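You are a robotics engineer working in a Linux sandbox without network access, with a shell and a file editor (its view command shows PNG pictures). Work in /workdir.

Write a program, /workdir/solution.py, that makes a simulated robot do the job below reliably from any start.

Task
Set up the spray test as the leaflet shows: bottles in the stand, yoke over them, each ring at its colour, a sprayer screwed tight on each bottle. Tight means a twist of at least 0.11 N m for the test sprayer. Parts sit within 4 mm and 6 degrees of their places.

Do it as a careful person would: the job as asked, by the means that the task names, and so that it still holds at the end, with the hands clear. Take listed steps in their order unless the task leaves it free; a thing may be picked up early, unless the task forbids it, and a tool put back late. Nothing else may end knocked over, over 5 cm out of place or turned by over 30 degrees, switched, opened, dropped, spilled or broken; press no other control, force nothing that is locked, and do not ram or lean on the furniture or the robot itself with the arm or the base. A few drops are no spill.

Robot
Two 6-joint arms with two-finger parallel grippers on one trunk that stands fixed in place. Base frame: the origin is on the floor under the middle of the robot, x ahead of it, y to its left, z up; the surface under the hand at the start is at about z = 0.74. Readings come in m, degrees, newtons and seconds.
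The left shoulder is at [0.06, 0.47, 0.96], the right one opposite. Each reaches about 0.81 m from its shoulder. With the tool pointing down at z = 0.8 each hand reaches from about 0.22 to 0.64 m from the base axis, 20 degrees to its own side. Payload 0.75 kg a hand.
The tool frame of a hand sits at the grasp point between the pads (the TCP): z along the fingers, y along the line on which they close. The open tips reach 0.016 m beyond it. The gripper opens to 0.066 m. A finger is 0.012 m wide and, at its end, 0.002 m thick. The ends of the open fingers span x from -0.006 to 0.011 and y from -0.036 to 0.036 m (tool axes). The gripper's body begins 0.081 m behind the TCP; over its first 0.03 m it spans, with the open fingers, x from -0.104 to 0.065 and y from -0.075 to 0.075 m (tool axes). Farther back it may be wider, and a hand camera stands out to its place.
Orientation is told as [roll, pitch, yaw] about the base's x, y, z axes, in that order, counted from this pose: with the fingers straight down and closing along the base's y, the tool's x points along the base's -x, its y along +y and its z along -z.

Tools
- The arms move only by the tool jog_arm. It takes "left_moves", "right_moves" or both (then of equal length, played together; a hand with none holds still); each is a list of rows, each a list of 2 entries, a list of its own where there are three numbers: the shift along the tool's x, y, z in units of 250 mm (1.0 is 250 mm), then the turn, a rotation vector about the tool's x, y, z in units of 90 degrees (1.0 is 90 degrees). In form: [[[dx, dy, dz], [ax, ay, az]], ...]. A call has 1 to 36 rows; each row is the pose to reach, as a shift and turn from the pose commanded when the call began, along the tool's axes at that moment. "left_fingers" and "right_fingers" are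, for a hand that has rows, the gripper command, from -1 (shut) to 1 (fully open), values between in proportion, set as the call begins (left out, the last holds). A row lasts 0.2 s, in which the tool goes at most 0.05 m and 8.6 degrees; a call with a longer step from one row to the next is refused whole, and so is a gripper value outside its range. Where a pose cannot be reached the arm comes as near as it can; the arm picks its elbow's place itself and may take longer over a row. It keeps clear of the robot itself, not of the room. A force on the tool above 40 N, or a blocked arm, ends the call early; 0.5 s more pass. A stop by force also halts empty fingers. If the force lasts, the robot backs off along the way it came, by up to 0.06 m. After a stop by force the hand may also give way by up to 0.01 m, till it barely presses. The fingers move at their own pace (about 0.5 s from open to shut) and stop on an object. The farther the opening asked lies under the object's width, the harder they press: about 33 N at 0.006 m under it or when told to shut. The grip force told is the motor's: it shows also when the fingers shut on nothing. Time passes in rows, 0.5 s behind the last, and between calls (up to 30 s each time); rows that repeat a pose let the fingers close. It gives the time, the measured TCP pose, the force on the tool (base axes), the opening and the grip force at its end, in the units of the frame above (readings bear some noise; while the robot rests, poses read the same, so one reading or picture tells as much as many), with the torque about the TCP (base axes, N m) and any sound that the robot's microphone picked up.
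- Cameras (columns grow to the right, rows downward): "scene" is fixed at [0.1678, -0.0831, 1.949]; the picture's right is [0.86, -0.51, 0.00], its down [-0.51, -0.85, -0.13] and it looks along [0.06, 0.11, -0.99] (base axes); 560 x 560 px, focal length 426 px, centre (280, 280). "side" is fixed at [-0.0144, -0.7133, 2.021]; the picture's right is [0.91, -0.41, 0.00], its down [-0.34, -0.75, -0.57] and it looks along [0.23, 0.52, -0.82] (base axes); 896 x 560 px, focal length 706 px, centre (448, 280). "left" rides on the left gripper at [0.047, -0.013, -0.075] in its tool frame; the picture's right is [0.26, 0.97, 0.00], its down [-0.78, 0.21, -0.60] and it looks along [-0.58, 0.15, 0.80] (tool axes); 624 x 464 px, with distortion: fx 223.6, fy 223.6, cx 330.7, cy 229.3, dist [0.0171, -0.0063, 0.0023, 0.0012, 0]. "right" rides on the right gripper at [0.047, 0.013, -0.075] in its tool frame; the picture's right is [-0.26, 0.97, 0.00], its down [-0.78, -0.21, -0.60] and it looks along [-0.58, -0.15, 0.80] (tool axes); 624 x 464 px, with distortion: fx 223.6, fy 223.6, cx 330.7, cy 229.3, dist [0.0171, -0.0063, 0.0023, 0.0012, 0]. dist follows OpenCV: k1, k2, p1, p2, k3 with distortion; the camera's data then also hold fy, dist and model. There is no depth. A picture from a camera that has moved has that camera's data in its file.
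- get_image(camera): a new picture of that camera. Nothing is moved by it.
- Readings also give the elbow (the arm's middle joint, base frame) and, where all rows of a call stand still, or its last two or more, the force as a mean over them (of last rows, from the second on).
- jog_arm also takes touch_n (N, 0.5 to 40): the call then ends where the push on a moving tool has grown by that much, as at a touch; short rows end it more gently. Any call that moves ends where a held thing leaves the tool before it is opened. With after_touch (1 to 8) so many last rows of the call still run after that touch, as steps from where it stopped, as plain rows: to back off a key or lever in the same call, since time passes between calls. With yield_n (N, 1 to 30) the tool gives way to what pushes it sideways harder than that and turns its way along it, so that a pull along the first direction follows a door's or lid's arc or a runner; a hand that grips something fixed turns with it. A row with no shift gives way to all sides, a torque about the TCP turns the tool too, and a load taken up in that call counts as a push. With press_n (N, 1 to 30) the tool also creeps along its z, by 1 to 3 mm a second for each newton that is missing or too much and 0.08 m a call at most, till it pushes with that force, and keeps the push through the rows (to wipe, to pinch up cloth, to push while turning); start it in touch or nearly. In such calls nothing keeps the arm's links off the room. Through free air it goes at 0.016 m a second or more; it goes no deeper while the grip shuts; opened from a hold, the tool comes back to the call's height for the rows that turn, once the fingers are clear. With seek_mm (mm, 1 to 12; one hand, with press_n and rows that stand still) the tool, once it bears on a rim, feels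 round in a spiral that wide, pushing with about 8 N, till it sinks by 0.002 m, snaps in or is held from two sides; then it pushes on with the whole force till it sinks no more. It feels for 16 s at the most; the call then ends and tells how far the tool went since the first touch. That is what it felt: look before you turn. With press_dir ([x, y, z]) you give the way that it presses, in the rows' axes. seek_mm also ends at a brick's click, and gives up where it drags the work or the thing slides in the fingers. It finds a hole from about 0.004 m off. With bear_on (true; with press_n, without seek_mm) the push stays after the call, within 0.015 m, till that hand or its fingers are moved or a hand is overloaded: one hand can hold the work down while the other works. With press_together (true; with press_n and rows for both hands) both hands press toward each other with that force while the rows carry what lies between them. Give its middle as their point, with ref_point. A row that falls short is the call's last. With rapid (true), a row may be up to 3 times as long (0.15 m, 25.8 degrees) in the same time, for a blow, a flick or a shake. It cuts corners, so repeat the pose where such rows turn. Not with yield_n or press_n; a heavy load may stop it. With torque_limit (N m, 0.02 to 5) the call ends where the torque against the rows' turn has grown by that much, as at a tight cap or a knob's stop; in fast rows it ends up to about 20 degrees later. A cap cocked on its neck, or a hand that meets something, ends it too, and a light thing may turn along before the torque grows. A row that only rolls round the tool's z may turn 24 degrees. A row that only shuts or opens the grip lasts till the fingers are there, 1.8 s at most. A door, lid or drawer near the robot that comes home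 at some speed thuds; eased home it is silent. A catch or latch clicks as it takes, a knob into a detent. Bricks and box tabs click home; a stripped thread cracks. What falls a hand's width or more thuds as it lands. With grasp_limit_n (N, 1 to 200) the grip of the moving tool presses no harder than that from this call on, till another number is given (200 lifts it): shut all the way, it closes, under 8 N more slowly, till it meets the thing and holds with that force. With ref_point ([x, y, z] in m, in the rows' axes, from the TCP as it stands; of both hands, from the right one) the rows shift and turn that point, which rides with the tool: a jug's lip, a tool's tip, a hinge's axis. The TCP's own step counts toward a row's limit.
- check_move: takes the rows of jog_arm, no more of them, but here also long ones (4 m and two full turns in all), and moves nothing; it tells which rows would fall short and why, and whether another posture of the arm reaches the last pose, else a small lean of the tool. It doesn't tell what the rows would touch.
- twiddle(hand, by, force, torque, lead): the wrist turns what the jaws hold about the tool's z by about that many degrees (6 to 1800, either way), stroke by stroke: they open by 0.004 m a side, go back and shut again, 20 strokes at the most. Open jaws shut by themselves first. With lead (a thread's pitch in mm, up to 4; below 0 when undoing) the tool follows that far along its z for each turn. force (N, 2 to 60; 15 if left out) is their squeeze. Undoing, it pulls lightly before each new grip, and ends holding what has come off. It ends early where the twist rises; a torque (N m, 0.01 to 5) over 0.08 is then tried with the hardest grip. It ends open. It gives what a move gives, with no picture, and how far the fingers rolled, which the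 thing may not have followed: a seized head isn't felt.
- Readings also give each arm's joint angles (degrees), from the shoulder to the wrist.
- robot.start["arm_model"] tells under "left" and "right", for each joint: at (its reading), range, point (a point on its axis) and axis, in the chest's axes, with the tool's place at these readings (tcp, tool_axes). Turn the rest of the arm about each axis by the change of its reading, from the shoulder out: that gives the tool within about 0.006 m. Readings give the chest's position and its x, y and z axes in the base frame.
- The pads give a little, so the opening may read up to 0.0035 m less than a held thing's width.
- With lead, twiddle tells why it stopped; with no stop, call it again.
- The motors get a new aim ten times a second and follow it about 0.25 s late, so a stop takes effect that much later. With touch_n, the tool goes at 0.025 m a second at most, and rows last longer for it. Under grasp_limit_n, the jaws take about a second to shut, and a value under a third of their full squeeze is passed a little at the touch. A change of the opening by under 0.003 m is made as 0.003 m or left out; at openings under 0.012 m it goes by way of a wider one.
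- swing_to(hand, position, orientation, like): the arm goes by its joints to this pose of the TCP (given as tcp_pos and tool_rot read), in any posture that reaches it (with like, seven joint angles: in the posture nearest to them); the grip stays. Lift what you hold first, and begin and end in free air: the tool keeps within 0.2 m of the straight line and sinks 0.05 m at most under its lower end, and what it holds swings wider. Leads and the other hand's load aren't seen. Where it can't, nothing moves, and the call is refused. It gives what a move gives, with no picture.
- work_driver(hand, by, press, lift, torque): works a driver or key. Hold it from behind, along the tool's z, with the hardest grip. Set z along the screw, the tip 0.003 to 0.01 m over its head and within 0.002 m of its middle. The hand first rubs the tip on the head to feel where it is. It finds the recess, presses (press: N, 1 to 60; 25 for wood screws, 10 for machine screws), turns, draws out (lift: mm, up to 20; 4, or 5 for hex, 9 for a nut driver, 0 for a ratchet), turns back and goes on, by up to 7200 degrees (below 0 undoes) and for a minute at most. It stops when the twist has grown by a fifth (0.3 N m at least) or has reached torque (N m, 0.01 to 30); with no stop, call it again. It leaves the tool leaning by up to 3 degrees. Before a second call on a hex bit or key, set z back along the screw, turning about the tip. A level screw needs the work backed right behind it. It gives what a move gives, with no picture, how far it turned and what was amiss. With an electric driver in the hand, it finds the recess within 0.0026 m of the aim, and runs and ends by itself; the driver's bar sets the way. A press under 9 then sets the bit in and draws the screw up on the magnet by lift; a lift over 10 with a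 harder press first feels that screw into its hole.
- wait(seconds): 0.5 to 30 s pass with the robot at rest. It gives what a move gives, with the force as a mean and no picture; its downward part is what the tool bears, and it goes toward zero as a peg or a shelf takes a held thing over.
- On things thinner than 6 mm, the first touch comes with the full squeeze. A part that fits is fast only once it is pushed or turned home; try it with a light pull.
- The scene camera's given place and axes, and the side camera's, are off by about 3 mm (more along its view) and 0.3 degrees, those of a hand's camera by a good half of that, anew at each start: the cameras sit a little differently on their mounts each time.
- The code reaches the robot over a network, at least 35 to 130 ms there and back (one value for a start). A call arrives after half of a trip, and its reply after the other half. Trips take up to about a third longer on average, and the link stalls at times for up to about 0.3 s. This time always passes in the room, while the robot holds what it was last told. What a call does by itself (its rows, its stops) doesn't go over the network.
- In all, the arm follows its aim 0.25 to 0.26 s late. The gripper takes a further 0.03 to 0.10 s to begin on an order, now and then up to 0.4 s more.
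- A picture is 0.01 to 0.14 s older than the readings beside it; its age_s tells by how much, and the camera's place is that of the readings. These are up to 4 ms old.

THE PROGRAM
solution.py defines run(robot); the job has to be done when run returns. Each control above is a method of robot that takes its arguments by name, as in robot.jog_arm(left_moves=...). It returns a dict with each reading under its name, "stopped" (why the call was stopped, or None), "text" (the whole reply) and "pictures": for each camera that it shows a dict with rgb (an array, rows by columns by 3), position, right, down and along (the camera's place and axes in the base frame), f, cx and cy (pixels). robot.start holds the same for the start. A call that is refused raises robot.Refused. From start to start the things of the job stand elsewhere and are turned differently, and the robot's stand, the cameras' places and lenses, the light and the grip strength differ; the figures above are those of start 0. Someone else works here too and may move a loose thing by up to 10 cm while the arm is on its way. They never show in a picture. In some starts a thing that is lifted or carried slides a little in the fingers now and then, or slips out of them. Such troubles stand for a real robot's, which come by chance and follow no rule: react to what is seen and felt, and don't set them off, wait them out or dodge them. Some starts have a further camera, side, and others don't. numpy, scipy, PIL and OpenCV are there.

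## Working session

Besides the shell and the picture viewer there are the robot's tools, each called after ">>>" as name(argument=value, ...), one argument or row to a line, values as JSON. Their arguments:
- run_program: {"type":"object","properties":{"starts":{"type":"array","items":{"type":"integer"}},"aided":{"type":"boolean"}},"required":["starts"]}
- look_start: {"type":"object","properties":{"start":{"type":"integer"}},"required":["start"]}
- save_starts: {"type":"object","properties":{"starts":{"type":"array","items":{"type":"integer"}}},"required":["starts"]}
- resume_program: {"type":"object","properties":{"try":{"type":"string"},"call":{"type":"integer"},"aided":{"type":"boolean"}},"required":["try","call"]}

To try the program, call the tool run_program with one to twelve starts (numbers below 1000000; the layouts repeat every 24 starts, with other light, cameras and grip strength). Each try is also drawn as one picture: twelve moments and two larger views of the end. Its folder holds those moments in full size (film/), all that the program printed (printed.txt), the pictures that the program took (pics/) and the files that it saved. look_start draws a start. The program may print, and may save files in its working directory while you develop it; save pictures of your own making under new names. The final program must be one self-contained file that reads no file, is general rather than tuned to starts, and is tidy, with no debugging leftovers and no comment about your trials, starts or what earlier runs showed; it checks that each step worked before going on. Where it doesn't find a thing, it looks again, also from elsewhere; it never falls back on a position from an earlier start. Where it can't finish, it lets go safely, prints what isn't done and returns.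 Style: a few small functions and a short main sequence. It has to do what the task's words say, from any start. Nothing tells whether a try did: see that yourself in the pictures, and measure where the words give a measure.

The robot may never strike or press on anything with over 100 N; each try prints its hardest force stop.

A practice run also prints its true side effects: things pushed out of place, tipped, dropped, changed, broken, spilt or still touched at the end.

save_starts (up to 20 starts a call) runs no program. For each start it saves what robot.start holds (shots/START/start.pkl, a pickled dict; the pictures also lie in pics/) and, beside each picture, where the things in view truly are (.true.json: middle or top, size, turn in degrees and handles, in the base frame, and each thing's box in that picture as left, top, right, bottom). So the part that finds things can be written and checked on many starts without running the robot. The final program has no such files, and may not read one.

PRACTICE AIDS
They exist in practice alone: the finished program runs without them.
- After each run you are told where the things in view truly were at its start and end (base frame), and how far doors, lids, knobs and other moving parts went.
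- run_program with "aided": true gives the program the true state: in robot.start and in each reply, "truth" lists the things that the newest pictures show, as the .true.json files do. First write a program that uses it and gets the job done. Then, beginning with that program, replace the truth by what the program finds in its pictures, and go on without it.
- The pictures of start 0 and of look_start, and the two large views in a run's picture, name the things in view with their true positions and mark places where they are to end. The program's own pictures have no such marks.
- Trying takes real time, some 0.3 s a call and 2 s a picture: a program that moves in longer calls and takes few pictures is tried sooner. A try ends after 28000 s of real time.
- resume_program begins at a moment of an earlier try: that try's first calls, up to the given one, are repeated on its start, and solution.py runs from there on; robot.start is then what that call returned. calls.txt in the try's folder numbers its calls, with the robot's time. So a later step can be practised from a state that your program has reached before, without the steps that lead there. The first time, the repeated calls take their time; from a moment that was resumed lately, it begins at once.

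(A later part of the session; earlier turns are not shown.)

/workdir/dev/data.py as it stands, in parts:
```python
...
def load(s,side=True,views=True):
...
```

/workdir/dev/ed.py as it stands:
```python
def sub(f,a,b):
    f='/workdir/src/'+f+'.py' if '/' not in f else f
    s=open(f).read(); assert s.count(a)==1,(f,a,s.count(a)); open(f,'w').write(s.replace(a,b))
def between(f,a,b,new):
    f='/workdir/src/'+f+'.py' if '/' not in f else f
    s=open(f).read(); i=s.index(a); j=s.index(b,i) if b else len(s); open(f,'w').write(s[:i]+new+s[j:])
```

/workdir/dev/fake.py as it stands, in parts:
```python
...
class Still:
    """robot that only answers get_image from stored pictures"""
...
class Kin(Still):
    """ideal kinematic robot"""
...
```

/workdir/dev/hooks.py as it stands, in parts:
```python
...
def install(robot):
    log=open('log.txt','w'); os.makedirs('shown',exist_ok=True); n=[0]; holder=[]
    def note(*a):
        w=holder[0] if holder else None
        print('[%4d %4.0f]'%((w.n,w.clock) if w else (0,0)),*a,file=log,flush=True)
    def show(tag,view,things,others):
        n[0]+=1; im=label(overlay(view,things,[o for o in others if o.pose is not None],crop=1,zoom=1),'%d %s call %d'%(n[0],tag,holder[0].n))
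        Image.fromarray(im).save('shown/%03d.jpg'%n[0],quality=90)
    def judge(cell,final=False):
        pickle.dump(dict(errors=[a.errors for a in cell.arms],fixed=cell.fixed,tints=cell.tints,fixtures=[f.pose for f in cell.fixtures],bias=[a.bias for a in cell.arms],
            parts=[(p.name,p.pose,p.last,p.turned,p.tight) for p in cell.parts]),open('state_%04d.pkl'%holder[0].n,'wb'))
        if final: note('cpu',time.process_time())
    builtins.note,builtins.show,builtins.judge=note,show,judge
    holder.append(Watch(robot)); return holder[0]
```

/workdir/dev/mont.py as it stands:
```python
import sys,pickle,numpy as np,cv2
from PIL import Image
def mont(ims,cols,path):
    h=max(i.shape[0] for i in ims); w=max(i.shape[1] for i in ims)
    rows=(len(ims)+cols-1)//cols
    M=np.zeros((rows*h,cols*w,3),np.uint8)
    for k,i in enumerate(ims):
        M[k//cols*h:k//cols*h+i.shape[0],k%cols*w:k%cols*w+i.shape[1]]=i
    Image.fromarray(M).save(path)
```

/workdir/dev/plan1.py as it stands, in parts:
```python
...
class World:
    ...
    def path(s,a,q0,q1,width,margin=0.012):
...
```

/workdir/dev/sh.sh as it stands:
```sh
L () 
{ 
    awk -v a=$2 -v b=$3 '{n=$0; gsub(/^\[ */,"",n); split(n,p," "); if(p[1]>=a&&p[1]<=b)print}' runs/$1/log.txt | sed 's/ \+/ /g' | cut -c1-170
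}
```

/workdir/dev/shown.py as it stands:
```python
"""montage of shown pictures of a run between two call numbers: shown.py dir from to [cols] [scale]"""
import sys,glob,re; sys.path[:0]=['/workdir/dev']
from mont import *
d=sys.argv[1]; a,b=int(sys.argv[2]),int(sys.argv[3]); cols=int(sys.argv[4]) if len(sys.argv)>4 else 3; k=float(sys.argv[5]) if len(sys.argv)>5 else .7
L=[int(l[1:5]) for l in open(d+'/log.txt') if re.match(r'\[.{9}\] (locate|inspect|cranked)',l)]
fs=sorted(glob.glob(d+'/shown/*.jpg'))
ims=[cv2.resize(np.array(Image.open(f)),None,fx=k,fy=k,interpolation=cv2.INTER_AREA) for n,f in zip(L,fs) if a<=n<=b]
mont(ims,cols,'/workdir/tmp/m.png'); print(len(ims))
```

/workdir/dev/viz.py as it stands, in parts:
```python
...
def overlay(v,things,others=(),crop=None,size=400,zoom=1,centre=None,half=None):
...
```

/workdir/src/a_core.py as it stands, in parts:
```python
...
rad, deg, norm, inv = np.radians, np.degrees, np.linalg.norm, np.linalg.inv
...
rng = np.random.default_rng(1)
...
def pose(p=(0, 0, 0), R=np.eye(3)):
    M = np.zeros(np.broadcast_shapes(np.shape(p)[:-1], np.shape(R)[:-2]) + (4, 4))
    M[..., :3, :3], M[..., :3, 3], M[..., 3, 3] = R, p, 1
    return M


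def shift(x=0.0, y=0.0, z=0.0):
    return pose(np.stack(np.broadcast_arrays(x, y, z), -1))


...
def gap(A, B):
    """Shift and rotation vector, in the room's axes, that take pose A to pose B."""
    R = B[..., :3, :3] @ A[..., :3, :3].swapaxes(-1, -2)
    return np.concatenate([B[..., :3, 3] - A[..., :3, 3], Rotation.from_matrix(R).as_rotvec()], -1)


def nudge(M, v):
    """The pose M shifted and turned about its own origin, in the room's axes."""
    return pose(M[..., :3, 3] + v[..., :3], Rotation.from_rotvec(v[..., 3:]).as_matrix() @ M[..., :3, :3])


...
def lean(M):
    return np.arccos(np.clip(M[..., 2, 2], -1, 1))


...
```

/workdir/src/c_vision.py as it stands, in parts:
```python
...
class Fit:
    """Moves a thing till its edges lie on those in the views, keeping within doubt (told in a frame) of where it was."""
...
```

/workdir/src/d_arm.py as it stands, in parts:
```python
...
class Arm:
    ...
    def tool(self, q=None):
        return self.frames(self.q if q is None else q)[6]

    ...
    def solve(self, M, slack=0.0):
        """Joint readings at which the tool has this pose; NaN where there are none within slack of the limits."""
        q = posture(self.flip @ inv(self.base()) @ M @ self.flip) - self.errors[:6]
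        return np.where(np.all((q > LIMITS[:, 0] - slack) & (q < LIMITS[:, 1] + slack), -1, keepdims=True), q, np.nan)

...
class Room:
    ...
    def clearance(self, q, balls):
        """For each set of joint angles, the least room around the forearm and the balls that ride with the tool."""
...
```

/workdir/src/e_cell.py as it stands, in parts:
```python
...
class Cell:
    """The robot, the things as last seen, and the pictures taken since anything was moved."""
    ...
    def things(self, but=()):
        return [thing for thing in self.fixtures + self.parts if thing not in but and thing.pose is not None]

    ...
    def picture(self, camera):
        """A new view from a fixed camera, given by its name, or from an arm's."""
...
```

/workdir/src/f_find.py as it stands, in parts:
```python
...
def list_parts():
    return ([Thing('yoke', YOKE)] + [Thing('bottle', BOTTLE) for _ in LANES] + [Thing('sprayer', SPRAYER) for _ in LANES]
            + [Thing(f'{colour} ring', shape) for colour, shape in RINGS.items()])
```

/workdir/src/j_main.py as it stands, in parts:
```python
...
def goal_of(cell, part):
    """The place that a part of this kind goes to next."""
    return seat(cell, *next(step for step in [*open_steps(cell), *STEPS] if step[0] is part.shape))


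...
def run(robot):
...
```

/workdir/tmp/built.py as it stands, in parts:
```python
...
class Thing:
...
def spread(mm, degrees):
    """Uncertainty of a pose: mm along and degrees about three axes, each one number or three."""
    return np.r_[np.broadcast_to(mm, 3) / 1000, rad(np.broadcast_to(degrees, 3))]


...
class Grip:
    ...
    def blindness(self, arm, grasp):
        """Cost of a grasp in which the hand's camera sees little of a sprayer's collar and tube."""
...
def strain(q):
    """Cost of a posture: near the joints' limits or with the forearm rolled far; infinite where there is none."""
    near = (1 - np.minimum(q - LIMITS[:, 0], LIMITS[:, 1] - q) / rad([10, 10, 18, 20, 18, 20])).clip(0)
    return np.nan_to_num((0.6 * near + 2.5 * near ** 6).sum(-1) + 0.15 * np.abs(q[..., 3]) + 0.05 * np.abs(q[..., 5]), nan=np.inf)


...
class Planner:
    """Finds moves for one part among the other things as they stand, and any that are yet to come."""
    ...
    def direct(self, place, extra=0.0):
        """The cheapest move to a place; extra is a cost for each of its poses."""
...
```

```bash
cd /workdir; . dev/sh.sh; L 027_start42 360 368;  L 027_start44 303 312; L 027_start26 560 620 | grep -v "drift" | cut -c1-140; python dev/shown.py runs/027_start26 560 620 4 0.6
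```

```text
[ 360 793] locate yellow ring share 0.97 0.97 [-0.69 0.31 -0.1 ] [ 0.59 -0.38 0.03]
[ 360 793] === move sprayer blue left grip 2 cost 2.7 tilt 1/90 [0.55 0.47 0.76] [0.54 0.13 0.86]
[ 364 807] locate sprayer share 0.84 0.83 [1.09 0.21 0.24] [-0.13 0.64 0.87]
[ 366 811] feel miss [-0.72 0.31 -0.42] [-0.1 0.27 0.17] force [-2.4 0.7 0.8]
[ 367 813] feel miss [ 2.7 0.7 11.89] [ 0.07 -0.75 -0.35] force [-6.1 -0.7 7.7]
[ 367 813] SETBACK the fingers do not get around the sprayer
[ 303 677] locate sprayer share 0.51 0.88 [5.68 1.09 1.13] [1.88 1.13 1.05]
[ 303 677] === move sprayer blue left grip 2 cost 3.0 tilt 15/90 [0.36 0.19 0.76] [0.55 0.03 0.86]
[ 308 699] locate sprayer share 0.76 0.77 [-0.21 0.28 -0.8 ] [ 0.26 -0.53 -0.25]
[ 310 703] feel miss [-0.26 0.01 1.6 ] [-0.22 -0.2 -0.09] force [-0.1 1.6 0.1]
[ 311 705] feel miss [ 0.89 -2.32 9.46] [-0.38 -0.71 -0.27] force [-2.9 0.3 7. ]
[ 311 705] SETBACK the fingers do not get around the sprayer
[ 560 1202] locate sprayer share 0.81 0.81 [-1.87 2.5 -1.59] [ 0.71 -0.45 -0.57]
[ 560 1202] === move sprayer yellow right grip 2 cost 2.8 tilt 1/90 [ 0.5 -0.3 0.75] [ 0.29 -0.02 0.86]
[ 563 1208] locate sprayer share 0.83 0.84 [0.14 0.65 1.16] [ 0.23 0.7 -0.23]
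[ 565 1212] feel miss [ 0.18 -0.09 -0.57] [-0.08 -0.13 -0.04] force [-2.2 -1.1 -0.4]
[ 566 1214] feel miss [ 0.19 -0.49 -1.27] [-0.12 -0.02 0.07] force [ 0.7 -1.1 -0.8]
[ 567 1216] shut 17.2 lift 0.02
[ 569 1218] inspect sprayer share 0.46 width 17.2 slid [ 0.06 -1.13 6.84 -5.12 7.16 0.31]
[ 569 1218] deliver goal cost 1.9 [ 0.29 -0.02 0.86]
[ 573 1233] inspect sprayer share 0.55 width 17.0 slid [ 0.32 -1.02 1.65 -0.08 1.6 0.77]
[ 573 1233] offset [0. 0. 0.] to mend [1.37 0.32 1.71] [ 0.23 -1.03 1.51]
[ 575 1238] feel miss [-0.89 -0.06 5.76] [ 0.86 -0.52 0.18] force [-0.9 -1.1 3.9]
[ 576 1240] feel miss [-1.34 -0.68 9.04] [ 1.45 -1.21 -0.02] force [-2. -0.6 6.2]
[ 576 1240] lowered 0 [-0.45 0.37 84.38] [ 1.45 -1.21 -0.02]
[ 578 1242] inspect sprayer share 0.50 width 17.0 slid [ 0.43 -0.59 1.23 0.25 1.3 0.6 ]
[ 578 1242] offset [0. 0. 0.] to mend [ 0.75 -1.69 -2.98] [-1.96 0.79 1.22]
[ 580 1246] feel miss [ 0.53 -0.52 0.54] [-0.04 0.03 -0.16] force [ 0.2 0.6 -0.1]
[ 581 1248] feel miss [-0.39 -0.41 9.04] [ 1.46 -1.03 -0.04] force [-0.8 1.5 5. ]
[ 581 1248] lowered 0 [ 0.37 0.62 84.29] [ 1.46 -1.03 -0.04]
[ 583 1251] inspect sprayer share 0.55 width 17.0 slid [ 0.97 -0.44 -0.16 0.16 -0.28 0.1 ]
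[ 583 1251] offset [0. 0. 0.] to mend [-1.15 -0.05 -0.49] [-1.52 0.73 -0.11]
[ 585 1255] feel miss [-0.89 -0.47 -1.52] [-0.09 0.07 0.16] force [ 0.3 0.6 -2.3]
[ 586 1257] feel miss [-0.51 0.12 9.14] [ 1.46 -1.12 -0.16] force [-0.6 -2.5 4. ]
[ 586 1257] lowered 0 [ 0.34 1.07 84.44] [ 1.46 -1.12 -0.16]
[ 588 1260] inspect sprayer share 0.55 width 17.0 slid [ 0.49 -0.62 0.64 0.04 0.73 0.4 ]
[ 588 1260] offset [0. 0. 0.] to mend [-0.58 -1.21 -1. ] [-1.65 0.99 0.6 ]
[ 590 1264] feel miss [ 1.06 -1.11 0.15] [0.04 0.1 0.04] force [-0.5 -0.5 -0.3]
[ 591 1266] feel miss [-0.37 -1.11 8.79] [ 1.58 -1.24 -0.01] force [-1.4 -1.3 5.5]
[ 591 1266] lowered 0 [ 0.51 0.01 84.21] [ 1.58 -1.24 -0.01]
[ 592 1268] deliver goal cost 4.1 [ 0.29 -0.02 0.86]
[ 595 1272] inspect sprayer share 0.54 width 17.0 slid [ 1.27 -0.12 -0.33 0.11 -0.54 -0.04]
[ 595 1272] offset [0. 0. 0.] to mend [-2.63 0.45 -0.59] [-0.15 -0.02 -0.43]
[ 597 1276] feel miss [-0.92 -0.07 -0.7 ] [-0.04 0.07 0.2 ] force [ 0.3 -1. -0.3]
[ 598 1279] feel miss [ 0.34 -0.06 8.59] [ 1.51 -1.2 -0.17] force [0. 0.5 4.8]
[ 598 1279] lowered 0 [ 1.23 0.9 83.96] [ 1.51 -1.2 -0.17]
[ 600 1281] inspect sprayer share 0.52 width 17.0 slid [ 0.58 -0.74 1.69 -0. 2.03 0.61]
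[ 600 1281] offset [0. 0. 0.] to mend [-0.79 -1.56 -0.89] [-1.69 0.43 1.75]
[ 602 1286] feel miss [-0.15 0.5 0.57] [-0.12 0.11 0.01] force [-0.6 1.1 -0.7]
[ 603 1288] feel miss [ 0.19 -0.77 1.09] [ 0.23 -0.19 -0.22] force [ 0.3 0.4 -1. ]
[ 604 1290] feel miss [-1.24 0.19 16.51] [ 2.7 -1.99 0.28] force [-1.5 -0.7 10.5]
[ 604 1290] lowered 0 [ 0.06 2.25 73.39] [ 2.7 -1.99 0.28]
[ 606 1292] inspect sprayer share 0.51 width 17.0 slid [ 0.55 -0.45 0.13 -0.01 0. -0.71]
[ 606 1292] offset [0. 0. 0.] to mend [-0.25 -2.56 -0.93] [-2.87 2.5 -0.26]
[ 608 1297] feel miss [-0.5 -0.89 1.11] [-0.02 0.02 -0.15] force [-0.9 -0.2 -0.3]
[ 609 1299] feel miss [-0.15 -0.36 0.92] [ 0.65 -0.24 -0.06] force [-0.2 0. 0.7]
[ 610 1302] feel miss [-0.74 1.23 16.59] [ 2.55 -1.78 0.23] force [-1.2 -0.8 9.4]
[ 610 1302] lowered 0 [ 0.44 3.15 73.28] [ 2.55 -1.78 0.23]
[ 612 1304] inspect sprayer share 0.54 width 17.2 slid [ 0.93 -1.12 3.03 1.61 4.31 1.19]
[ 612 1304] offset [0. 0. 0.] to mend [-1.11 -5.11 -1.62] [-4.27 -0.15 3.9 ]
[ 614 1309] feel miss [ 0.32 -0.46 -0.56] [-0.14 0.16 -0.12] force [ 0.4 0.3 -2.3]
[ 615 1311] feel miss [-0.42 -0.64 1.19] [ 0.13 -0.2 0.02] force [-0.1 0.2 -0.1]
[ 616 1313] feel miss [ 0.6 1.77 16.74] [ 2.53 -1.99 0.02] force [ 0.8 -0.2 9. ]
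[ 616 1313] lowered 0 [ 1.92 3.47 73.68] [ 2.53 -1.99 0.02]
[ 617 1316] deliver spot cost 5.6 [ 0.5 -0.32 0.76]
11
```

View /workdir/tmp/m.png

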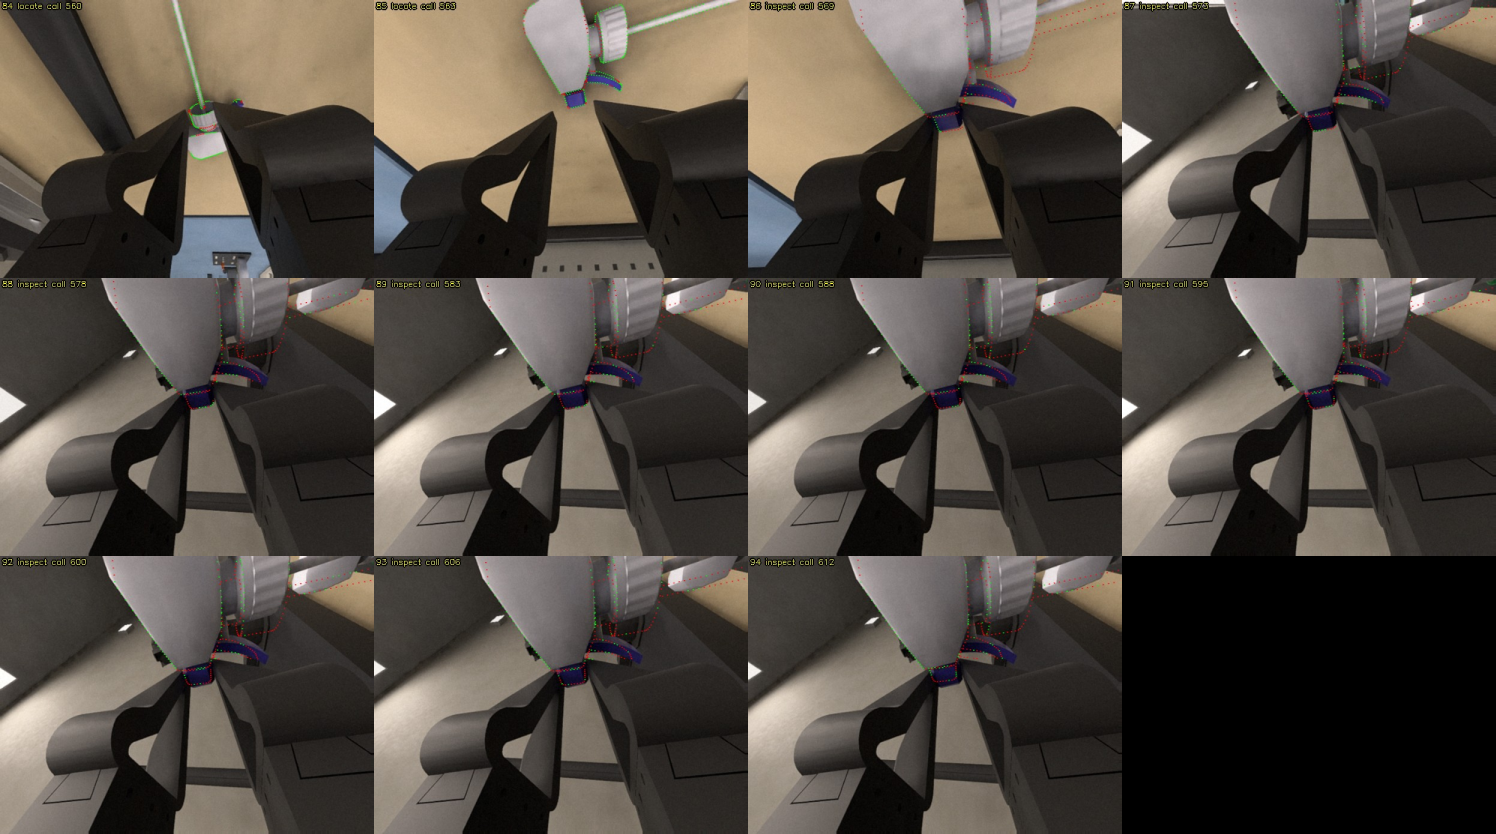

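```bash
cd /workdir; cat dev/replay.py; cat dev/rec.py | head -40; for f in runs/027_*/log.txt; do awk '/=== move/{g=$0; sub(/.*move /,"",g); sub(/ cost.*/,"",g); if(l~/sprayer/)print l; l=g":"} /\] (inspect|locate) sprayer/{for(i=1;i<=NF;i++)if($i=="share"){l=l" "($0~/locate/?"L":"")($0~/locate/?$(i+2):$(i+1))}} END{print l}' $f; done
```

```text
import sys,glob,pickle,re; sys.path[:0]=['/workdir/src','/workdir/dev']
from fake import *
from rec import calls
import builtins; builtins.show=lambda *a:None; builtins.judge=lambda *a:None
from j_main import *
def restore(cell,d,n):
    fs=sorted(glob.glob(d+'/state_*.pkl')); f=([f for f in fs if int(f[-8:-4])<=n] or fs[:1])[-1]; C=pickle.load(open(f,'rb'))
    cell.fixed=C['fixed']; cell.tints=C['tints']
    for a,e in zip(cell.arms,C['errors']): a.errors=e
    cell.fixtures=[Thing(n,sh,p) for (n,sh),p in zip((('stand',STAND),('rack',RACK),('leaflet',LEAFLET)),C['fixtures'])]
    cell.stand,cell.leaflet=cell.fixtures[0],cell.fixtures[2]; cell.parts=list_parts()
    for p,row in zip(cell.parts,C['parts']): p.pose,p.last,p.turned,p.tight=row[1:]
def walk(d,want):
    """yields (n, cell, view or None, reply) for the wanted call numbers"""
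    it=calls(d); start=next(it)[2]; r=Kin(start); cell=Cell(r); cell.robot=Still(start,{})
    for n,(name,kw,rep) in enumerate(it,1):
        if name!='get_image':
            for a in cell.arms: a.read(rep); a.goal=a.q
        if n in want:
            restore(cell,d,n); v=None
            if name=='get_image':
                cell.robot.pics=rep['pictures']; v=cell.picture({'left':cell.arms[0],'right':cell.arms[1]}.get(kw['camera'],kw['camera']))
            yield n,cell,v,rep
        if n>=max(want): return
def log(d): return [(int(l[1:5]),l[12:].strip()) for l in open(d+'/log.txt') if l.startswith('[')]
import sys,pickle,time,os; sys.path[:0]=['/workdir/src','/workdir/dev']
import numpy as np, builtins
np.set_printoptions(precision=2,suppress=True,linewidth=190)
builtins.note=lambda *a:print(*a,flush=True)
class Rec:
    """records all calls (pictures kept on disk) """
    def __init__(s,robot): s.r=robot; s.start=robot.start; s.Refused=robot.Refused; s.f=open('calls.pkl','wb'); s.n=0; s.last=robot.start; s.put('start',{},robot.start)
    def put(s,name,kw,r): pickle.dump((name,kw,dict(r)),s.f); s.f.flush()
    def __getattr__(s,name):
        def call(**kw):
            r=getattr(s.r,name)(**kw); s.n+=1; s.put(name,kw,r); s.last=r; return r
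        return call
def calls(path):
    with open(path+'/calls.pkl','rb') as f:
        while True:
            try: yield pickle.load(f)
            except EOFError: return
sprayer ASIDE right grip 1: L0.84 0.85 0.84 0.86 L0.81
sprayer blue right grip 0: L0.79 0.84 0.79 0.77 0.72 L0.70
sprayer red right grip 1: L0.81 0.88 0.84 0.78 0.73 L0.76
sprayer green right grip 1: L0.59
sprayer green right grip 1: L0.80 0.85 0.85 0.84 L0.79
sprayer green right grip 1: L0.84 0.71 0.66 0.63 0.74 L0.60
sprayer yellow right grip 4: L0.81 0.98 1.00 1.00 L0.81
sprayer yellow right grip 2: L0.84 0.46 0.55 0.50 0.55 0.55 0.54 0.52 0.51 0.54 0.45 0.53 0.52 0.51 L0.73
sprayer yellow right grip 1: L0.85 0.81 0.79 0.67 0.74 L0.67
sprayer ASIDE right grip 4: L0.98 0.97 1.00 0.87 L0.87
sprayer blue right grip 1: L0.82 0.78 0.78 0.76 L0.79
sprayer blue right grip 1: L0.81 0.84 0.83 0.81 L0.80
sprayer blue right grip 1: L0.82 0.77 0.73 0.69 0.65 L0.68
sprayer red right grip 1: L0.83 0.91 0.87 0.81 0.85 L0.79
sprayer green right grip 1: L0.80 0.70 0.76 0.67 0.67 L0.65
sprayer yellow right grip 3: L0.80
sprayer yellow right grip 4: L0.78
sprayer yellow right grip 3: L0.73 0.79
sprayer yellow right grip 4: L0.70 0.83 0.83 0.45 0.73 0.00 0.00 0.00
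sprayer yellow right grip 1: L0.83 0.82 0.78 0.79 0.79 L0.70
sprayer ASIDE right grip 4: L0.77 0.59 0.62 0.83 L0.36
sprayer ASIDE left grip 4: L0.51 0.67 0.61 0.68 L0.76
sprayer blue left grip 2: L0.83
sprayer blue left grip 1: L0.77 0.83 0.82 0.78 0.68 L0.68
sprayer red right grip 2: L0.68 0.74 0.76 0.72 0.70 L0.71
sprayer green left grip 1: L0.80 0.82 0.77 0.79 0.70 L0.66
sprayer yellow right grip 1: L0.73 0.86 0.81 0.85 0.83 L0.81
sprayer ASIDE right grip 1: L0.77 0.83 0.80 0.81 L0.75
sprayer blue right grip 2: L0.81 0.90 0.82 0.80 L0.88
sprayer blue left grip 2: L0.77
sprayer blue left grip 1: L0.86 0.88 0.82 0.81 0.82 L0.79
sprayer red right grip 0: L0.80 0.85 0.83 0.80 0.79 L0.79
sprayer green right grip 1: L0.08
sprayer green right grip 1: L0.89 0.80 0.73 0.72 0.72 L0.56
sprayer yellow right grip 2: L0.83 0.87 0.86 0.82 0.85 L0.77
```

```bash
cd /workdir; export OMP_NUM_THREADS=1 OPENBLAS_NUM_THREADS=1; for d in runs/027_*; do mkdir -p $d/src; cp src/*.py $d/src/; done
PYTHONPATH=dev python - <<'E'
from ed import *
sub('/workdir/dev/hooks.py',"    log=open('log.txt','w');","    import shutil; shutil.copytree('/workdir/src','src',dirs_exist_ok=True,ignore=shutil.ignore_patterns('__pycache__'))\n    log=open('log.txt','w');")
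E
cat > dev/again.py <<'E'
"""replays a run with its own code and recorded replies; saves the state at every locate/inspect/cranked picture: again.py dir"""
import sys,pickle,builtins,os
d=sys.argv[1]; sys.path[:0]=[d+'/src']
import numpy as np
def calls(path):
    with open(path+'/calls.pkl','rb') as f:
        while True:
            try: yield pickle.load(f)
            except EOFError: return
class Again:
    Refused=KeyError
    def __init__(s): s.it=calls(d); s.start=next(s.it)[2]; s.n=0
    def __getattr__(s,name):
        def call(**kw):
            nm,k,r=next(s.it); s.n+=1; s.last=r
            assert nm==name and all(np.allclose(kw[x],k[x],atol=1e-3) for x in kw if x.endswith('moves')),(s.n,nm,name)
            return r
        return call
builtins.note=builtins.show=builtins.judge=lambda *a:None
import j_main,h_move,i_screw
r=Again(); out=open(d+'/cases.pkl','wb')
def state(cell,kind,part,arm=None):
    return dict(kind=kind,n=r.n,part=cell.parts.index(part),parts=[(p.pose,p.last) for p in cell.parts],fixtures=[f.pose for f in cell.fixtures],tints=cell.tints,fixed=cell.fixed,
        arms=[(a.q,a.errors,a.width,a.mount) for a in cell.arms],arm=arm and cell.arms.index(arm),grip=arm and arm.hold and j_main.GRIPS[arm.hold.shape].index(arm.hold))
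i0,l0=h_move.inspect,h_move.locate
def inspect(cell,arm):
    S=state(cell,'inspect',arm.load,arm); part=arm.load
    try: return i0(cell,arm)
    finally: S.update(n=r.n,picture=r.last['pictures'],after=part.pose); pickle.dump(S,out)
def locate(cell,part,view,*a):
    S=state(cell,'locate',part,view.camera)
    try: return l0(cell,part,view,*a)
    finally: S.update(picture=r.last['pictures'],after=part.pose); pickle.dump(S,out)
h_move.inspect,h_move.locate=inspect,locate
j_main.run(r); print(d,'replayed',r.n)
E
(for s in 26 38; do python dev/again.py runs/027_start$s; done & for s in 42 44; do python dev/again.py runs/027_start$s; done; wait) 2>&1 | grep -v Setback | tail; df -h /workdir | tail -1; du -sh runs
```

```text
The spray test is set up.
runs/027_start42 replayed 680
The spray test is set up.
runs/027_start26 replayed 700
The spray test is set up.
runs/027_start44 replayed 662
The spray test is set up.
runs/027_start38 replayed 728
/dev/vda        252G  7.1G   75G   9% /
4.9G	runs
```

```bash
cd /workdir; export OMP_NUM_THREADS=1 OPENBLAS_NUM_THREADS=1
cat > dev/cases.py <<'E'
import sys,glob,pickle,builtins,time; sys.path[:0]=['/workdir/src','/workdir/dev']
from fake import *
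from rec import calls
builtins.show=builtins.judge=builtins.note=lambda *a:None
from j_main import *
from viz import overlay,label
from mont import mont
def cases(d,keep=lambda S:True):
    d='/workdir/runs/'+d.split('/')[-1]; start=next(calls(d))[2]; cell=Cell(Kin(start)); cell.robot=Still(start,{})
    with open(d+'/cases.pkl','rb') as f:
        while True:
            try: S=pickle.load(f)
            except EOFError: return
            cell.parts=list_parts(); S['name']=cell.parts[S['part']].name; S['run']=d.split('/')[-1]
            if not keep(S): continue
            cell.fixed,cell.tints,cell.views=S['fixed'],S['tints'],[]
            cell.fixtures=[Thing(n,sh,p) for (n,sh),p in zip((('stand',STAND),('rack',RACK),('leaflet',LEAFLET)),S['fixtures'])]; cell.stand,cell.leaflet=cell.fixtures[0],cell.fixtures[-1]
            for p,(a,b) in zip(cell.parts,S['parts']): p.pose,p.last=a,b
            for a,(q,e,w,m) in zip(cell.arms,S['arms']): a.q,a.goal,a.errors,a.width,a.mount,a.load=q,q,e,w,m,None
            arm,part=cell.arms[S['arm']],cell.parts[S['part']]; cell.robot.pics=S['picture']
            if S['kind']=='inspect': arm.load,arm.hold,arm.grasp=part,GRIPS[part.shape][S['grip']],inv(part.pose)@arm.tool()
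            yield S,cell,arm,part
def slid(arm,A,B): return gap(pose(),inv(arm.tool())@B@inv(A)@arm.tool())*[1000,1000,1000,57.3,57.3,57.3]
E
cat > tmp/c4.py <<'E'
import sys; sys.path[:0]=['/workdir/dev']
from cases import *
ims=[]
for S,cell,arm,part in cases('027_start26',lambda S:S['n'] in(569,573)):
    view=cell.picture(arm); tool=arm.tool(); E=part.pose if S['n']==569 else tool@G; G=inv(tool)@E; others=cell.things([part]); res=[]
    t0=time.time()
    for k in range(60):
        M=tool@nudge(pose(),rng.normal(size=6)*spread((3,1,3),(6,8,8))*(k>0))@inv(tool)@E; t=Thing('',SPRAYER,M)
        t.share=Fit(t,[view],others,spread((4,2,4),(6,10,8)),tool,(12,8,6,4,3,2,1.5,1.5)).share; res.append(t)
    print(time.time()-t0)
    res.sort(key=lambda t:-t.share)
    for t in res[:8]: print('%.2f'%t.share,slid(arm,E,t.pose))
    ims+=[overlay(view,[Thing('',SPRAYER,E)],others,crop=1,zoom=1),overlay(view,[res[0]],others,crop=1,zoom=1)]
mont(ims,2,'/workdir/tmp/m.png')
E
python tmp/c4.py
```

```text
0.74774169921875
0.84 [ 4.96 -1.12  1.14 -1.25  1.24 -1.03]
0.84 [ 4.92 -1.11  1.29 -1.11  1.47 -1.02]
0.84 [ 4.96 -1.13  1.2  -1.22  1.35 -1.01]
0.84 [ 4.93 -1.1   1.23 -1.31  1.33 -1.05]
0.84 [ 4.98 -1.12  1.09 -1.26  1.18 -1.02]
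0.84 [ 4.9  -1.08  1.19 -1.25  1.24 -1.08]
0.83 [ 5.08 -1.17  0.85 -1.15  0.97 -0.96]
0.83 [ 4.98 -1.12  1.06 -1.22  1.15 -1.02]
0.7799170017242432
0.81 [ 4.85 -1.01  1.14 -1.05  1.34 -0.88]
0.81 [ 4.81 -0.98  1.21 -0.85  1.5  -0.88]
0.81 [ 4.87 -1.03  1.17 -1.13  1.36 -0.86]
0.81 [ 4.82 -0.98  1.18 -0.85  1.46 -0.89]
0.81 [ 4.76 -0.97  1.36 -0.89  1.62 -0.92]
0.81 [ 4.78 -0.96  1.27 -0.84  1.57 -0.9 ]
0.81 [ 4.79 -0.97  1.35 -1.12  1.59 -0.92]
0.81 [ 4.85 -1.    1.09 -1.    1.29 -0.88]
```

```bash
cd /workdir; export OMP_NUM_THREADS=1 OPENBLAS_NUM_THREADS=1; . dev/sh.sh; L 027_start38 302 372 | grep -E "inspect|deliver|===|shut|lowered"; cat > tmp/c5.py <<'E'
import sys; sys.path[:0]=['/workdir/dev']
from cases import *
for S,cell,arm,part in cases('027_start38',lambda S:S['n'] in(312,332,352)):
  for M in (part.pose,S['after']):
    part.pose=M; arm.grasp=inv(M)@arm.tool(); P=Planner(cell,part); goal=goal_of(cell,part)
    tools=goal.poses@arm.grasp; ways=np.concatenate([tools[:,None],shift(z=[0.004,0.3*.113,.113])@tools[:,None],tools[:,None]@BACK],1); q=arm.solve(ways); st=strain(q).max(1)
    print(S['n'],P.direct(goal).cost,'blind',arm.hold.blindness(arm,arm.grasp),'tilt',180-deg(lean(tools[0])))
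    for k in np.flatnonzero(st<np.inf)[::3]: print('   ',k,'%.2f'%st[k],P.rooms[arm].clearance(q[k],arm.hold.balls)*1000,deg(q[k,0]).round(0))
E
python tmp/c5.py
```

```text
[ 302 639] === move sprayer blue right grip 1 cost 4.0 tilt 33/60 [ 0.51 -0.44 0.76] [0.4 0.08 0.86]
[ 310 656] shut 30.7 lift 0.02
[ 312 658] inspect sprayer share 0.78 width 30.7 slid [-2.62 0.32 -1.85 8.65 2.18 -7.52]
[ 312 658] deliver spot cost 6.9 [ 0.28 -0.49 0.76]
[ 316 670] inspect sprayer share 0.78 width 30.7 slid [ 0.01 0.1 -0.74 -0.41 0.86 -0.03]
[ 320 675] inspect sprayer share 0.76 width 30.7 slid [ 0.02 -0.19 -0.37 -0.48 -0.36 -0.23]
[ 320 675] lowered 0 [-1.13 -0.17 3.04] [ 0.43 -0.49 -0. ]
[ 323 679] === move sprayer blue right grip 1 cost 4.0 tilt 34/60 [ 0.26 -0.48 0.76] [0.4 0.08 0.86]
[ 330 691] shut 30.7 lift 0.02
[ 332 693] inspect sprayer share 0.84 width 30.7 slid [-1.37 0.18 -2.33 1.91 3.35 -7.48]
[ 332 693] deliver spot cost 7.7 [ 0.33 -0.49 0.76]
[ 335 699] inspect sprayer share 0.83 width 30.7 slid [-0.08 0.14 0.25 1.61 -0.34 0.81]
[ 339 704] inspect sprayer share 0.81 width 30.7 slid [ 0.32 -0.09 -0.4 -0.1 -0.06 -0.01]
[ 339 704] lowered 0 [-0.82 0.23 2.56] [ 0.27 -0.04 0.06]
[ 342 708] === move sprayer blue right grip 1 cost 4.0 tilt 34/60 [ 0.31 -0.48 0.76] [0.4 0.08 0.86]
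[ 349 721] shut 30.7 lift 0.02
[ 351 723] inspect sprayer share 0.77 width 30.7 slid [-2.59 0.59 -0.63 4.63 1.56 -6.57]
[ 351 723] deliver goal cost 3.9 [0.4 0.08 0.86]
[ 355 737] inspect sprayer share 0.73 width 30.4 slid [-0.21 0.01 -1.47 -0.81 1.55 4.57]
[ 361 749] lowered 0 [ 0.47 0.01 15.89] [-0.15 0.01 -0.03]
[ 362 749] inspect sprayer share 0.69 width 30.4 slid [ 0.02 -0. -0.13 0.62 -0.69 0.65]
[ 365 753] inspect sprayer share 0.65 width 30.4 slid [-0.93 -0.21 0.91 0.38 -0.82 0.22]
[ 365 753] lowered 1 [0.75 1.42 4.37] [ 0.89 0.25 -0.62]
312 2.146807699852993 blind 0.0 tilt 60.00449479594093
    10 0.56 [-13.82 -12.14  17.27  33.   -10.35  -0.18  14.89] [ 74.  61.  48. -65.  69.  96.]
    13 0.30 [-6.6  -2.87 21.03 33.   -2.05  3.    7.27] [ 71.  47.  75. -80.  42. 103.]
    16 1.05 [ 1.14  4.25 16.74 33.    0.29  4.12  6.47] [  64.   41.   88. -113.   19.  120.]
    21 0.39 [-13.08 -12.3   17.37  33.   -10.19  -1.51  10.7 ] [  50.   43.   83.   92.   28. -114.]
    24 0.28 [-11.04 -10.27  17.63  33.    -7.16   3.76  21.39] [  45.   52.   65.   71.   53. -105.]
312 inf blind 0.0 tilt 63.03996775602039
    9 0.54 [-16.28 -13.67   7.62  33.   -10.2   -7.63  10.94] [ 74.  60.  51. -70.  67. 112.]
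    12 0.34 [-7.   -7.39 13.51 33.   -7.73 -9.14 -3.02] [ 71.  47.  77. -89.  41. 122.]
    15 1.36 [-1.58 -0.21  8.79 33.   -9.17 -6.86 -5.82] [  63.   41.   89. -131.   20.  149.]
    20 0.36 [-12.37 -10.68   7.59  33.   -11.97  -6.28  10.26] [  49.   44.   83.   99.   32. -109.]
    23 0.28 [ -9.9  -11.57  12.38  33.   -13.75  -2.71  15.42] [ 44.  54.  64.  74.  56. -96.]
332 2.3428975265695398 blind 0.0 tilt 60.081106942495424
    10 0.56 [-13.68 -11.56  17.79  33.    -9.39   1.07  15.61] [ 74.  61.  48. -65.  69.  97.]
    13 0.30 [-6.24 -2.63 21.85 33.   -2.79  2.6   7.21] [ 71.  47.  75. -81.  42. 104.]
    16 1.05 [ 2.21  4.55 17.89 33.   -0.02  4.43  6.7 ] [  64.   41.   88. -114.   19.  121.]
    21 0.39 [-12.62 -11.63  17.67  33.   -10.29  -0.69  10.76] [  50.   43.   84.   93.   29. -113.]
    24 0.28 [-11.68 -10.33  18.05  33.    -7.     4.44  22.14] [  45.   52.   65.   71.   54. -104.]
332 inf blind 0.0 tilt 63.57114504378299
    10 0.53 [-16.87 -13.46   8.3   33.   -12.39  -6.31  10.99] [ 75.  60.  52. -70.  67. 109.]
    13 0.34 [-8.12 -9.13 15.63 33.   -7.57 -7.05 -1.48] [ 71.  47.  78. -90.  41. 120.]
    16 1.36 [-1.04 -0.04  9.61 33.   -8.84 -6.8  -5.37] [  63.   41.   90. -132.   21.  147.]
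    21 0.37 [-13.9  -11.53   8.36  33.   -10.01  -6.81  10.21] [  49.   44.   84.  100.   33. -113.]
    24 0.28 [-11.68 -13.3   11.78  33.   -12.19  -1.49  16.31] [  44.   54.   64.   75.   56. -100.]
```

```bash
cd /workdir; . dev/sh.sh; L 027_start38 535 641 | grep -vE "anchor|drift|!!|recall" | cut -c1-130; python dev/shown.py runs/027_start38 536 641 4 0.6
```

```text
[ 535 1098] cranked 101 True share 0.73 gone 455 turned 450 lean 0.9 [-0.42 -0.08 -3.12]
[ 535 1098] === move sprayer yellow right grip 3 cost 6.2 tilt 14/0 [ 0.37 -0.14 0.77] [ 0.5 -0.33 0.76]
[ 540 1114] locate sprayer share 0.73 0.80 [-0.06 0.55 -0.82] [0.21 1.13 0.12]
[ 542 1118] feel miss [-0.95 -3.23 -0.95] [-0.31 0.33 -0.12] force [-0.5 -1.2 -0.7]
[ 543 1120] feel miss [-1.91 -2.17 -0.45] [-0.13 0.37 -0.05] force [-1.6 -1.1 -0.8]
[ 544 1122] shut 37.8 lift 0.11999999999999998
[ 546 1124] SETBACK the right arm was stopped: stopped in row 8 (right hand): the held thing left the tool; the commanded pose is 
[ 559 1152] === move sprayer yellow right grip 4 cost 6.9 tilt 32/36 [ 0.37 -0.14 0.77] [ 0.45 -0.43 0.76]
[ 562 1160] locate sprayer share 0.77 0.78 [-0.23 0.31 -0.18] [-0.12 0.09 0.23]
[ 564 1164] feel miss [-1.58 -0.08 0.72] [-0.13 0.39 -0.01] force [-2.2 -0.3 -0.1]
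[ 565 1166] feel miss [-0.77 0.24 0.32] [0.1 0.14 0.15] force [-2.4 -2.4 0.1]
[ 566 1168] shut 2.9 lift 0.10999999999999999
[ 568 1170] SETBACK the right arm was stopped: stopped in row 8 (right hand): the held thing left the tool; the commanded pose is 
[ 581 1199] === move sprayer yellow right grip 3 cost 6.6 tilt 17/0 [ 0.38 -0.14 0.78] [ 0.48 -0.42 0.76]
[ 585 1211] locate sprayer share 0.74 0.73 [-0.22 0.43 -0.81] [1.14 0.43 0.14]
[ 587 1215] feel miss [ 0.23 -1.45 -0.6 ] [-0.05 -0.06 -0.01] force [-0.4 -0.7 -1.1]
[ 588 1217] feel miss [-0.05 -1.08 0.41] [-0.17 -0.07 -0.02] force [-1.2 -0.5 -0.8]
[ 589 1218] shut 38.1 lift 0.11999999999999998
[ 591 1222] inspect sprayer share 0.79 width 38.4 slid [-3.59 1.4 1.05 5.75 14.19 -0.88]
[ 591 1222] deliver goal cost 4.6 [ 0.29 -0.02 0.86]
[ 592 1224] setback the right arm was stopped: stopped in row 4 (right hand): the held thing left the tool; the commanded pose is 
[ 593 1225] SETBACK the right arm was stopped: stopped in row 4 (right hand): the held thing left the tool; the commanded pose is 
[ 606 1255] === move sprayer yellow right grip 4 cost 7.0 tilt 30/60 [ 0.32 -0.23 0.82] [ 0.5 -0.43 0.76]
[ 610 1267] locate sprayer share 0.72 0.70 [-0.08 0.22 0.5 ] [ 0.21 -0.1 -0.72]
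[ 612 1271] feel miss [0.94 0.04 1.71] [ 0.04 -0.21 -0.08] force [1.4 1.2 0.2]
[ 613 1273] feel miss [0.7 0.23 1.13] [-0.03 -0.18 0.01] force [ 0.8 0.5 -0.3]
[ 614 1274] shut 2.6 lift 0.02
[ 616 1276] inspect sprayer share 0.83 width 2.6 slid [ 0.81 -0.24 -1.4 -0.09 -0.17 0.61]
[ 616 1276] deliver spot cost 5.0 [ 0.5 -0.43 0.76]
[ 622 1293] inspect sprayer share 0.83 width 2.6 slid [ 0.44 -0.08 -0.74 -0. 0.11 0.92]
[ 622 1293] offset [-0.19 0. 0.17] to mend [-0.72 0.53 -0.37] [-0.11 -0.74 0.51]
[ 624 1296] feel miss [-0.24 0.25 0.32] [ 0.15 -0.13 -0.05] force [ 0.7 0.2 -0.8]
[ 625 1298] feel miss [ 0.73 -0.63 -0.31] [-0.06 0.1 -0.01] force [ 1.7 -1.2 -0.4]
[ 626 1298] inspect sprayer share 0.45 width 2.6 slid [ -7.03 2.54 4.13 11.96 -56.73 34.8 ]
[ 626 1298] lowered 0 [ 30.85 -35.37 60.76] [ 61.25 11.4 -26.2 ]
[ 627 1298] inspect sprayer share 0.73 width 2.6 slid [ -7.77 -0.16 16.67 -5.81 -29.34 -26.93]
[ 627 1298] offset [-0.08 -0.03 0.36] to mend [ 5.63 36.53 -58.14] [-85.01 -3.78 -8.35]
[ 630 1309] feel miss [-0.18 0.14 0.91] [ 0.08 -0.27 -0.1 ] force [-1.2 -0.5 0.7]
[ 631 1311] feel miss [ 1.01 -0.44 1.21] [-0.12 -0.21 -0.14] force [ 1.3 -0.4 -0.4]
[ 632 1311] inspect sprayer share 0.00 width 2.9 slid [-2.1 0.17 -0.98 -0.51 -6.08 2.03]
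[ 632 1311] setback the sprayer is not to be seen in the hand
[ 633 1313] deliver spot cost 4.4 [ 0.47 -0.48 0.76]
[ 636 1319] inspect sprayer share 0.00 width 2.9 slid [-2.52 -0.29 -0.9 0.63 -6.94 2.51]
[ 636 1319] setback the sprayer is not to be seen in the hand
[ 636 1319] deliver spot cost 4.4 [ 0.5 -0.46 0.76]
[ 639 1325] inspect sprayer share 0.00 width 2.9 slid [-2.21 0. -0.87 -0.09 -6.36 2.42]
[ 639 1325] setback the sprayer is not to be seen in the hand
[ 640 1326] deliver back cost 4.5 [ 0.31 -0.23 0.8 ]
[ 640 1326] setback the right arm cannot reach there
[ 640 1326] SETBACK the sprayer cannot be put down
[ 641 1329] feel miss [-1.01 -0.23 -0.85] [-0.08 0.45 0.07] force [-0.3 0.4 -0.6]
12
```

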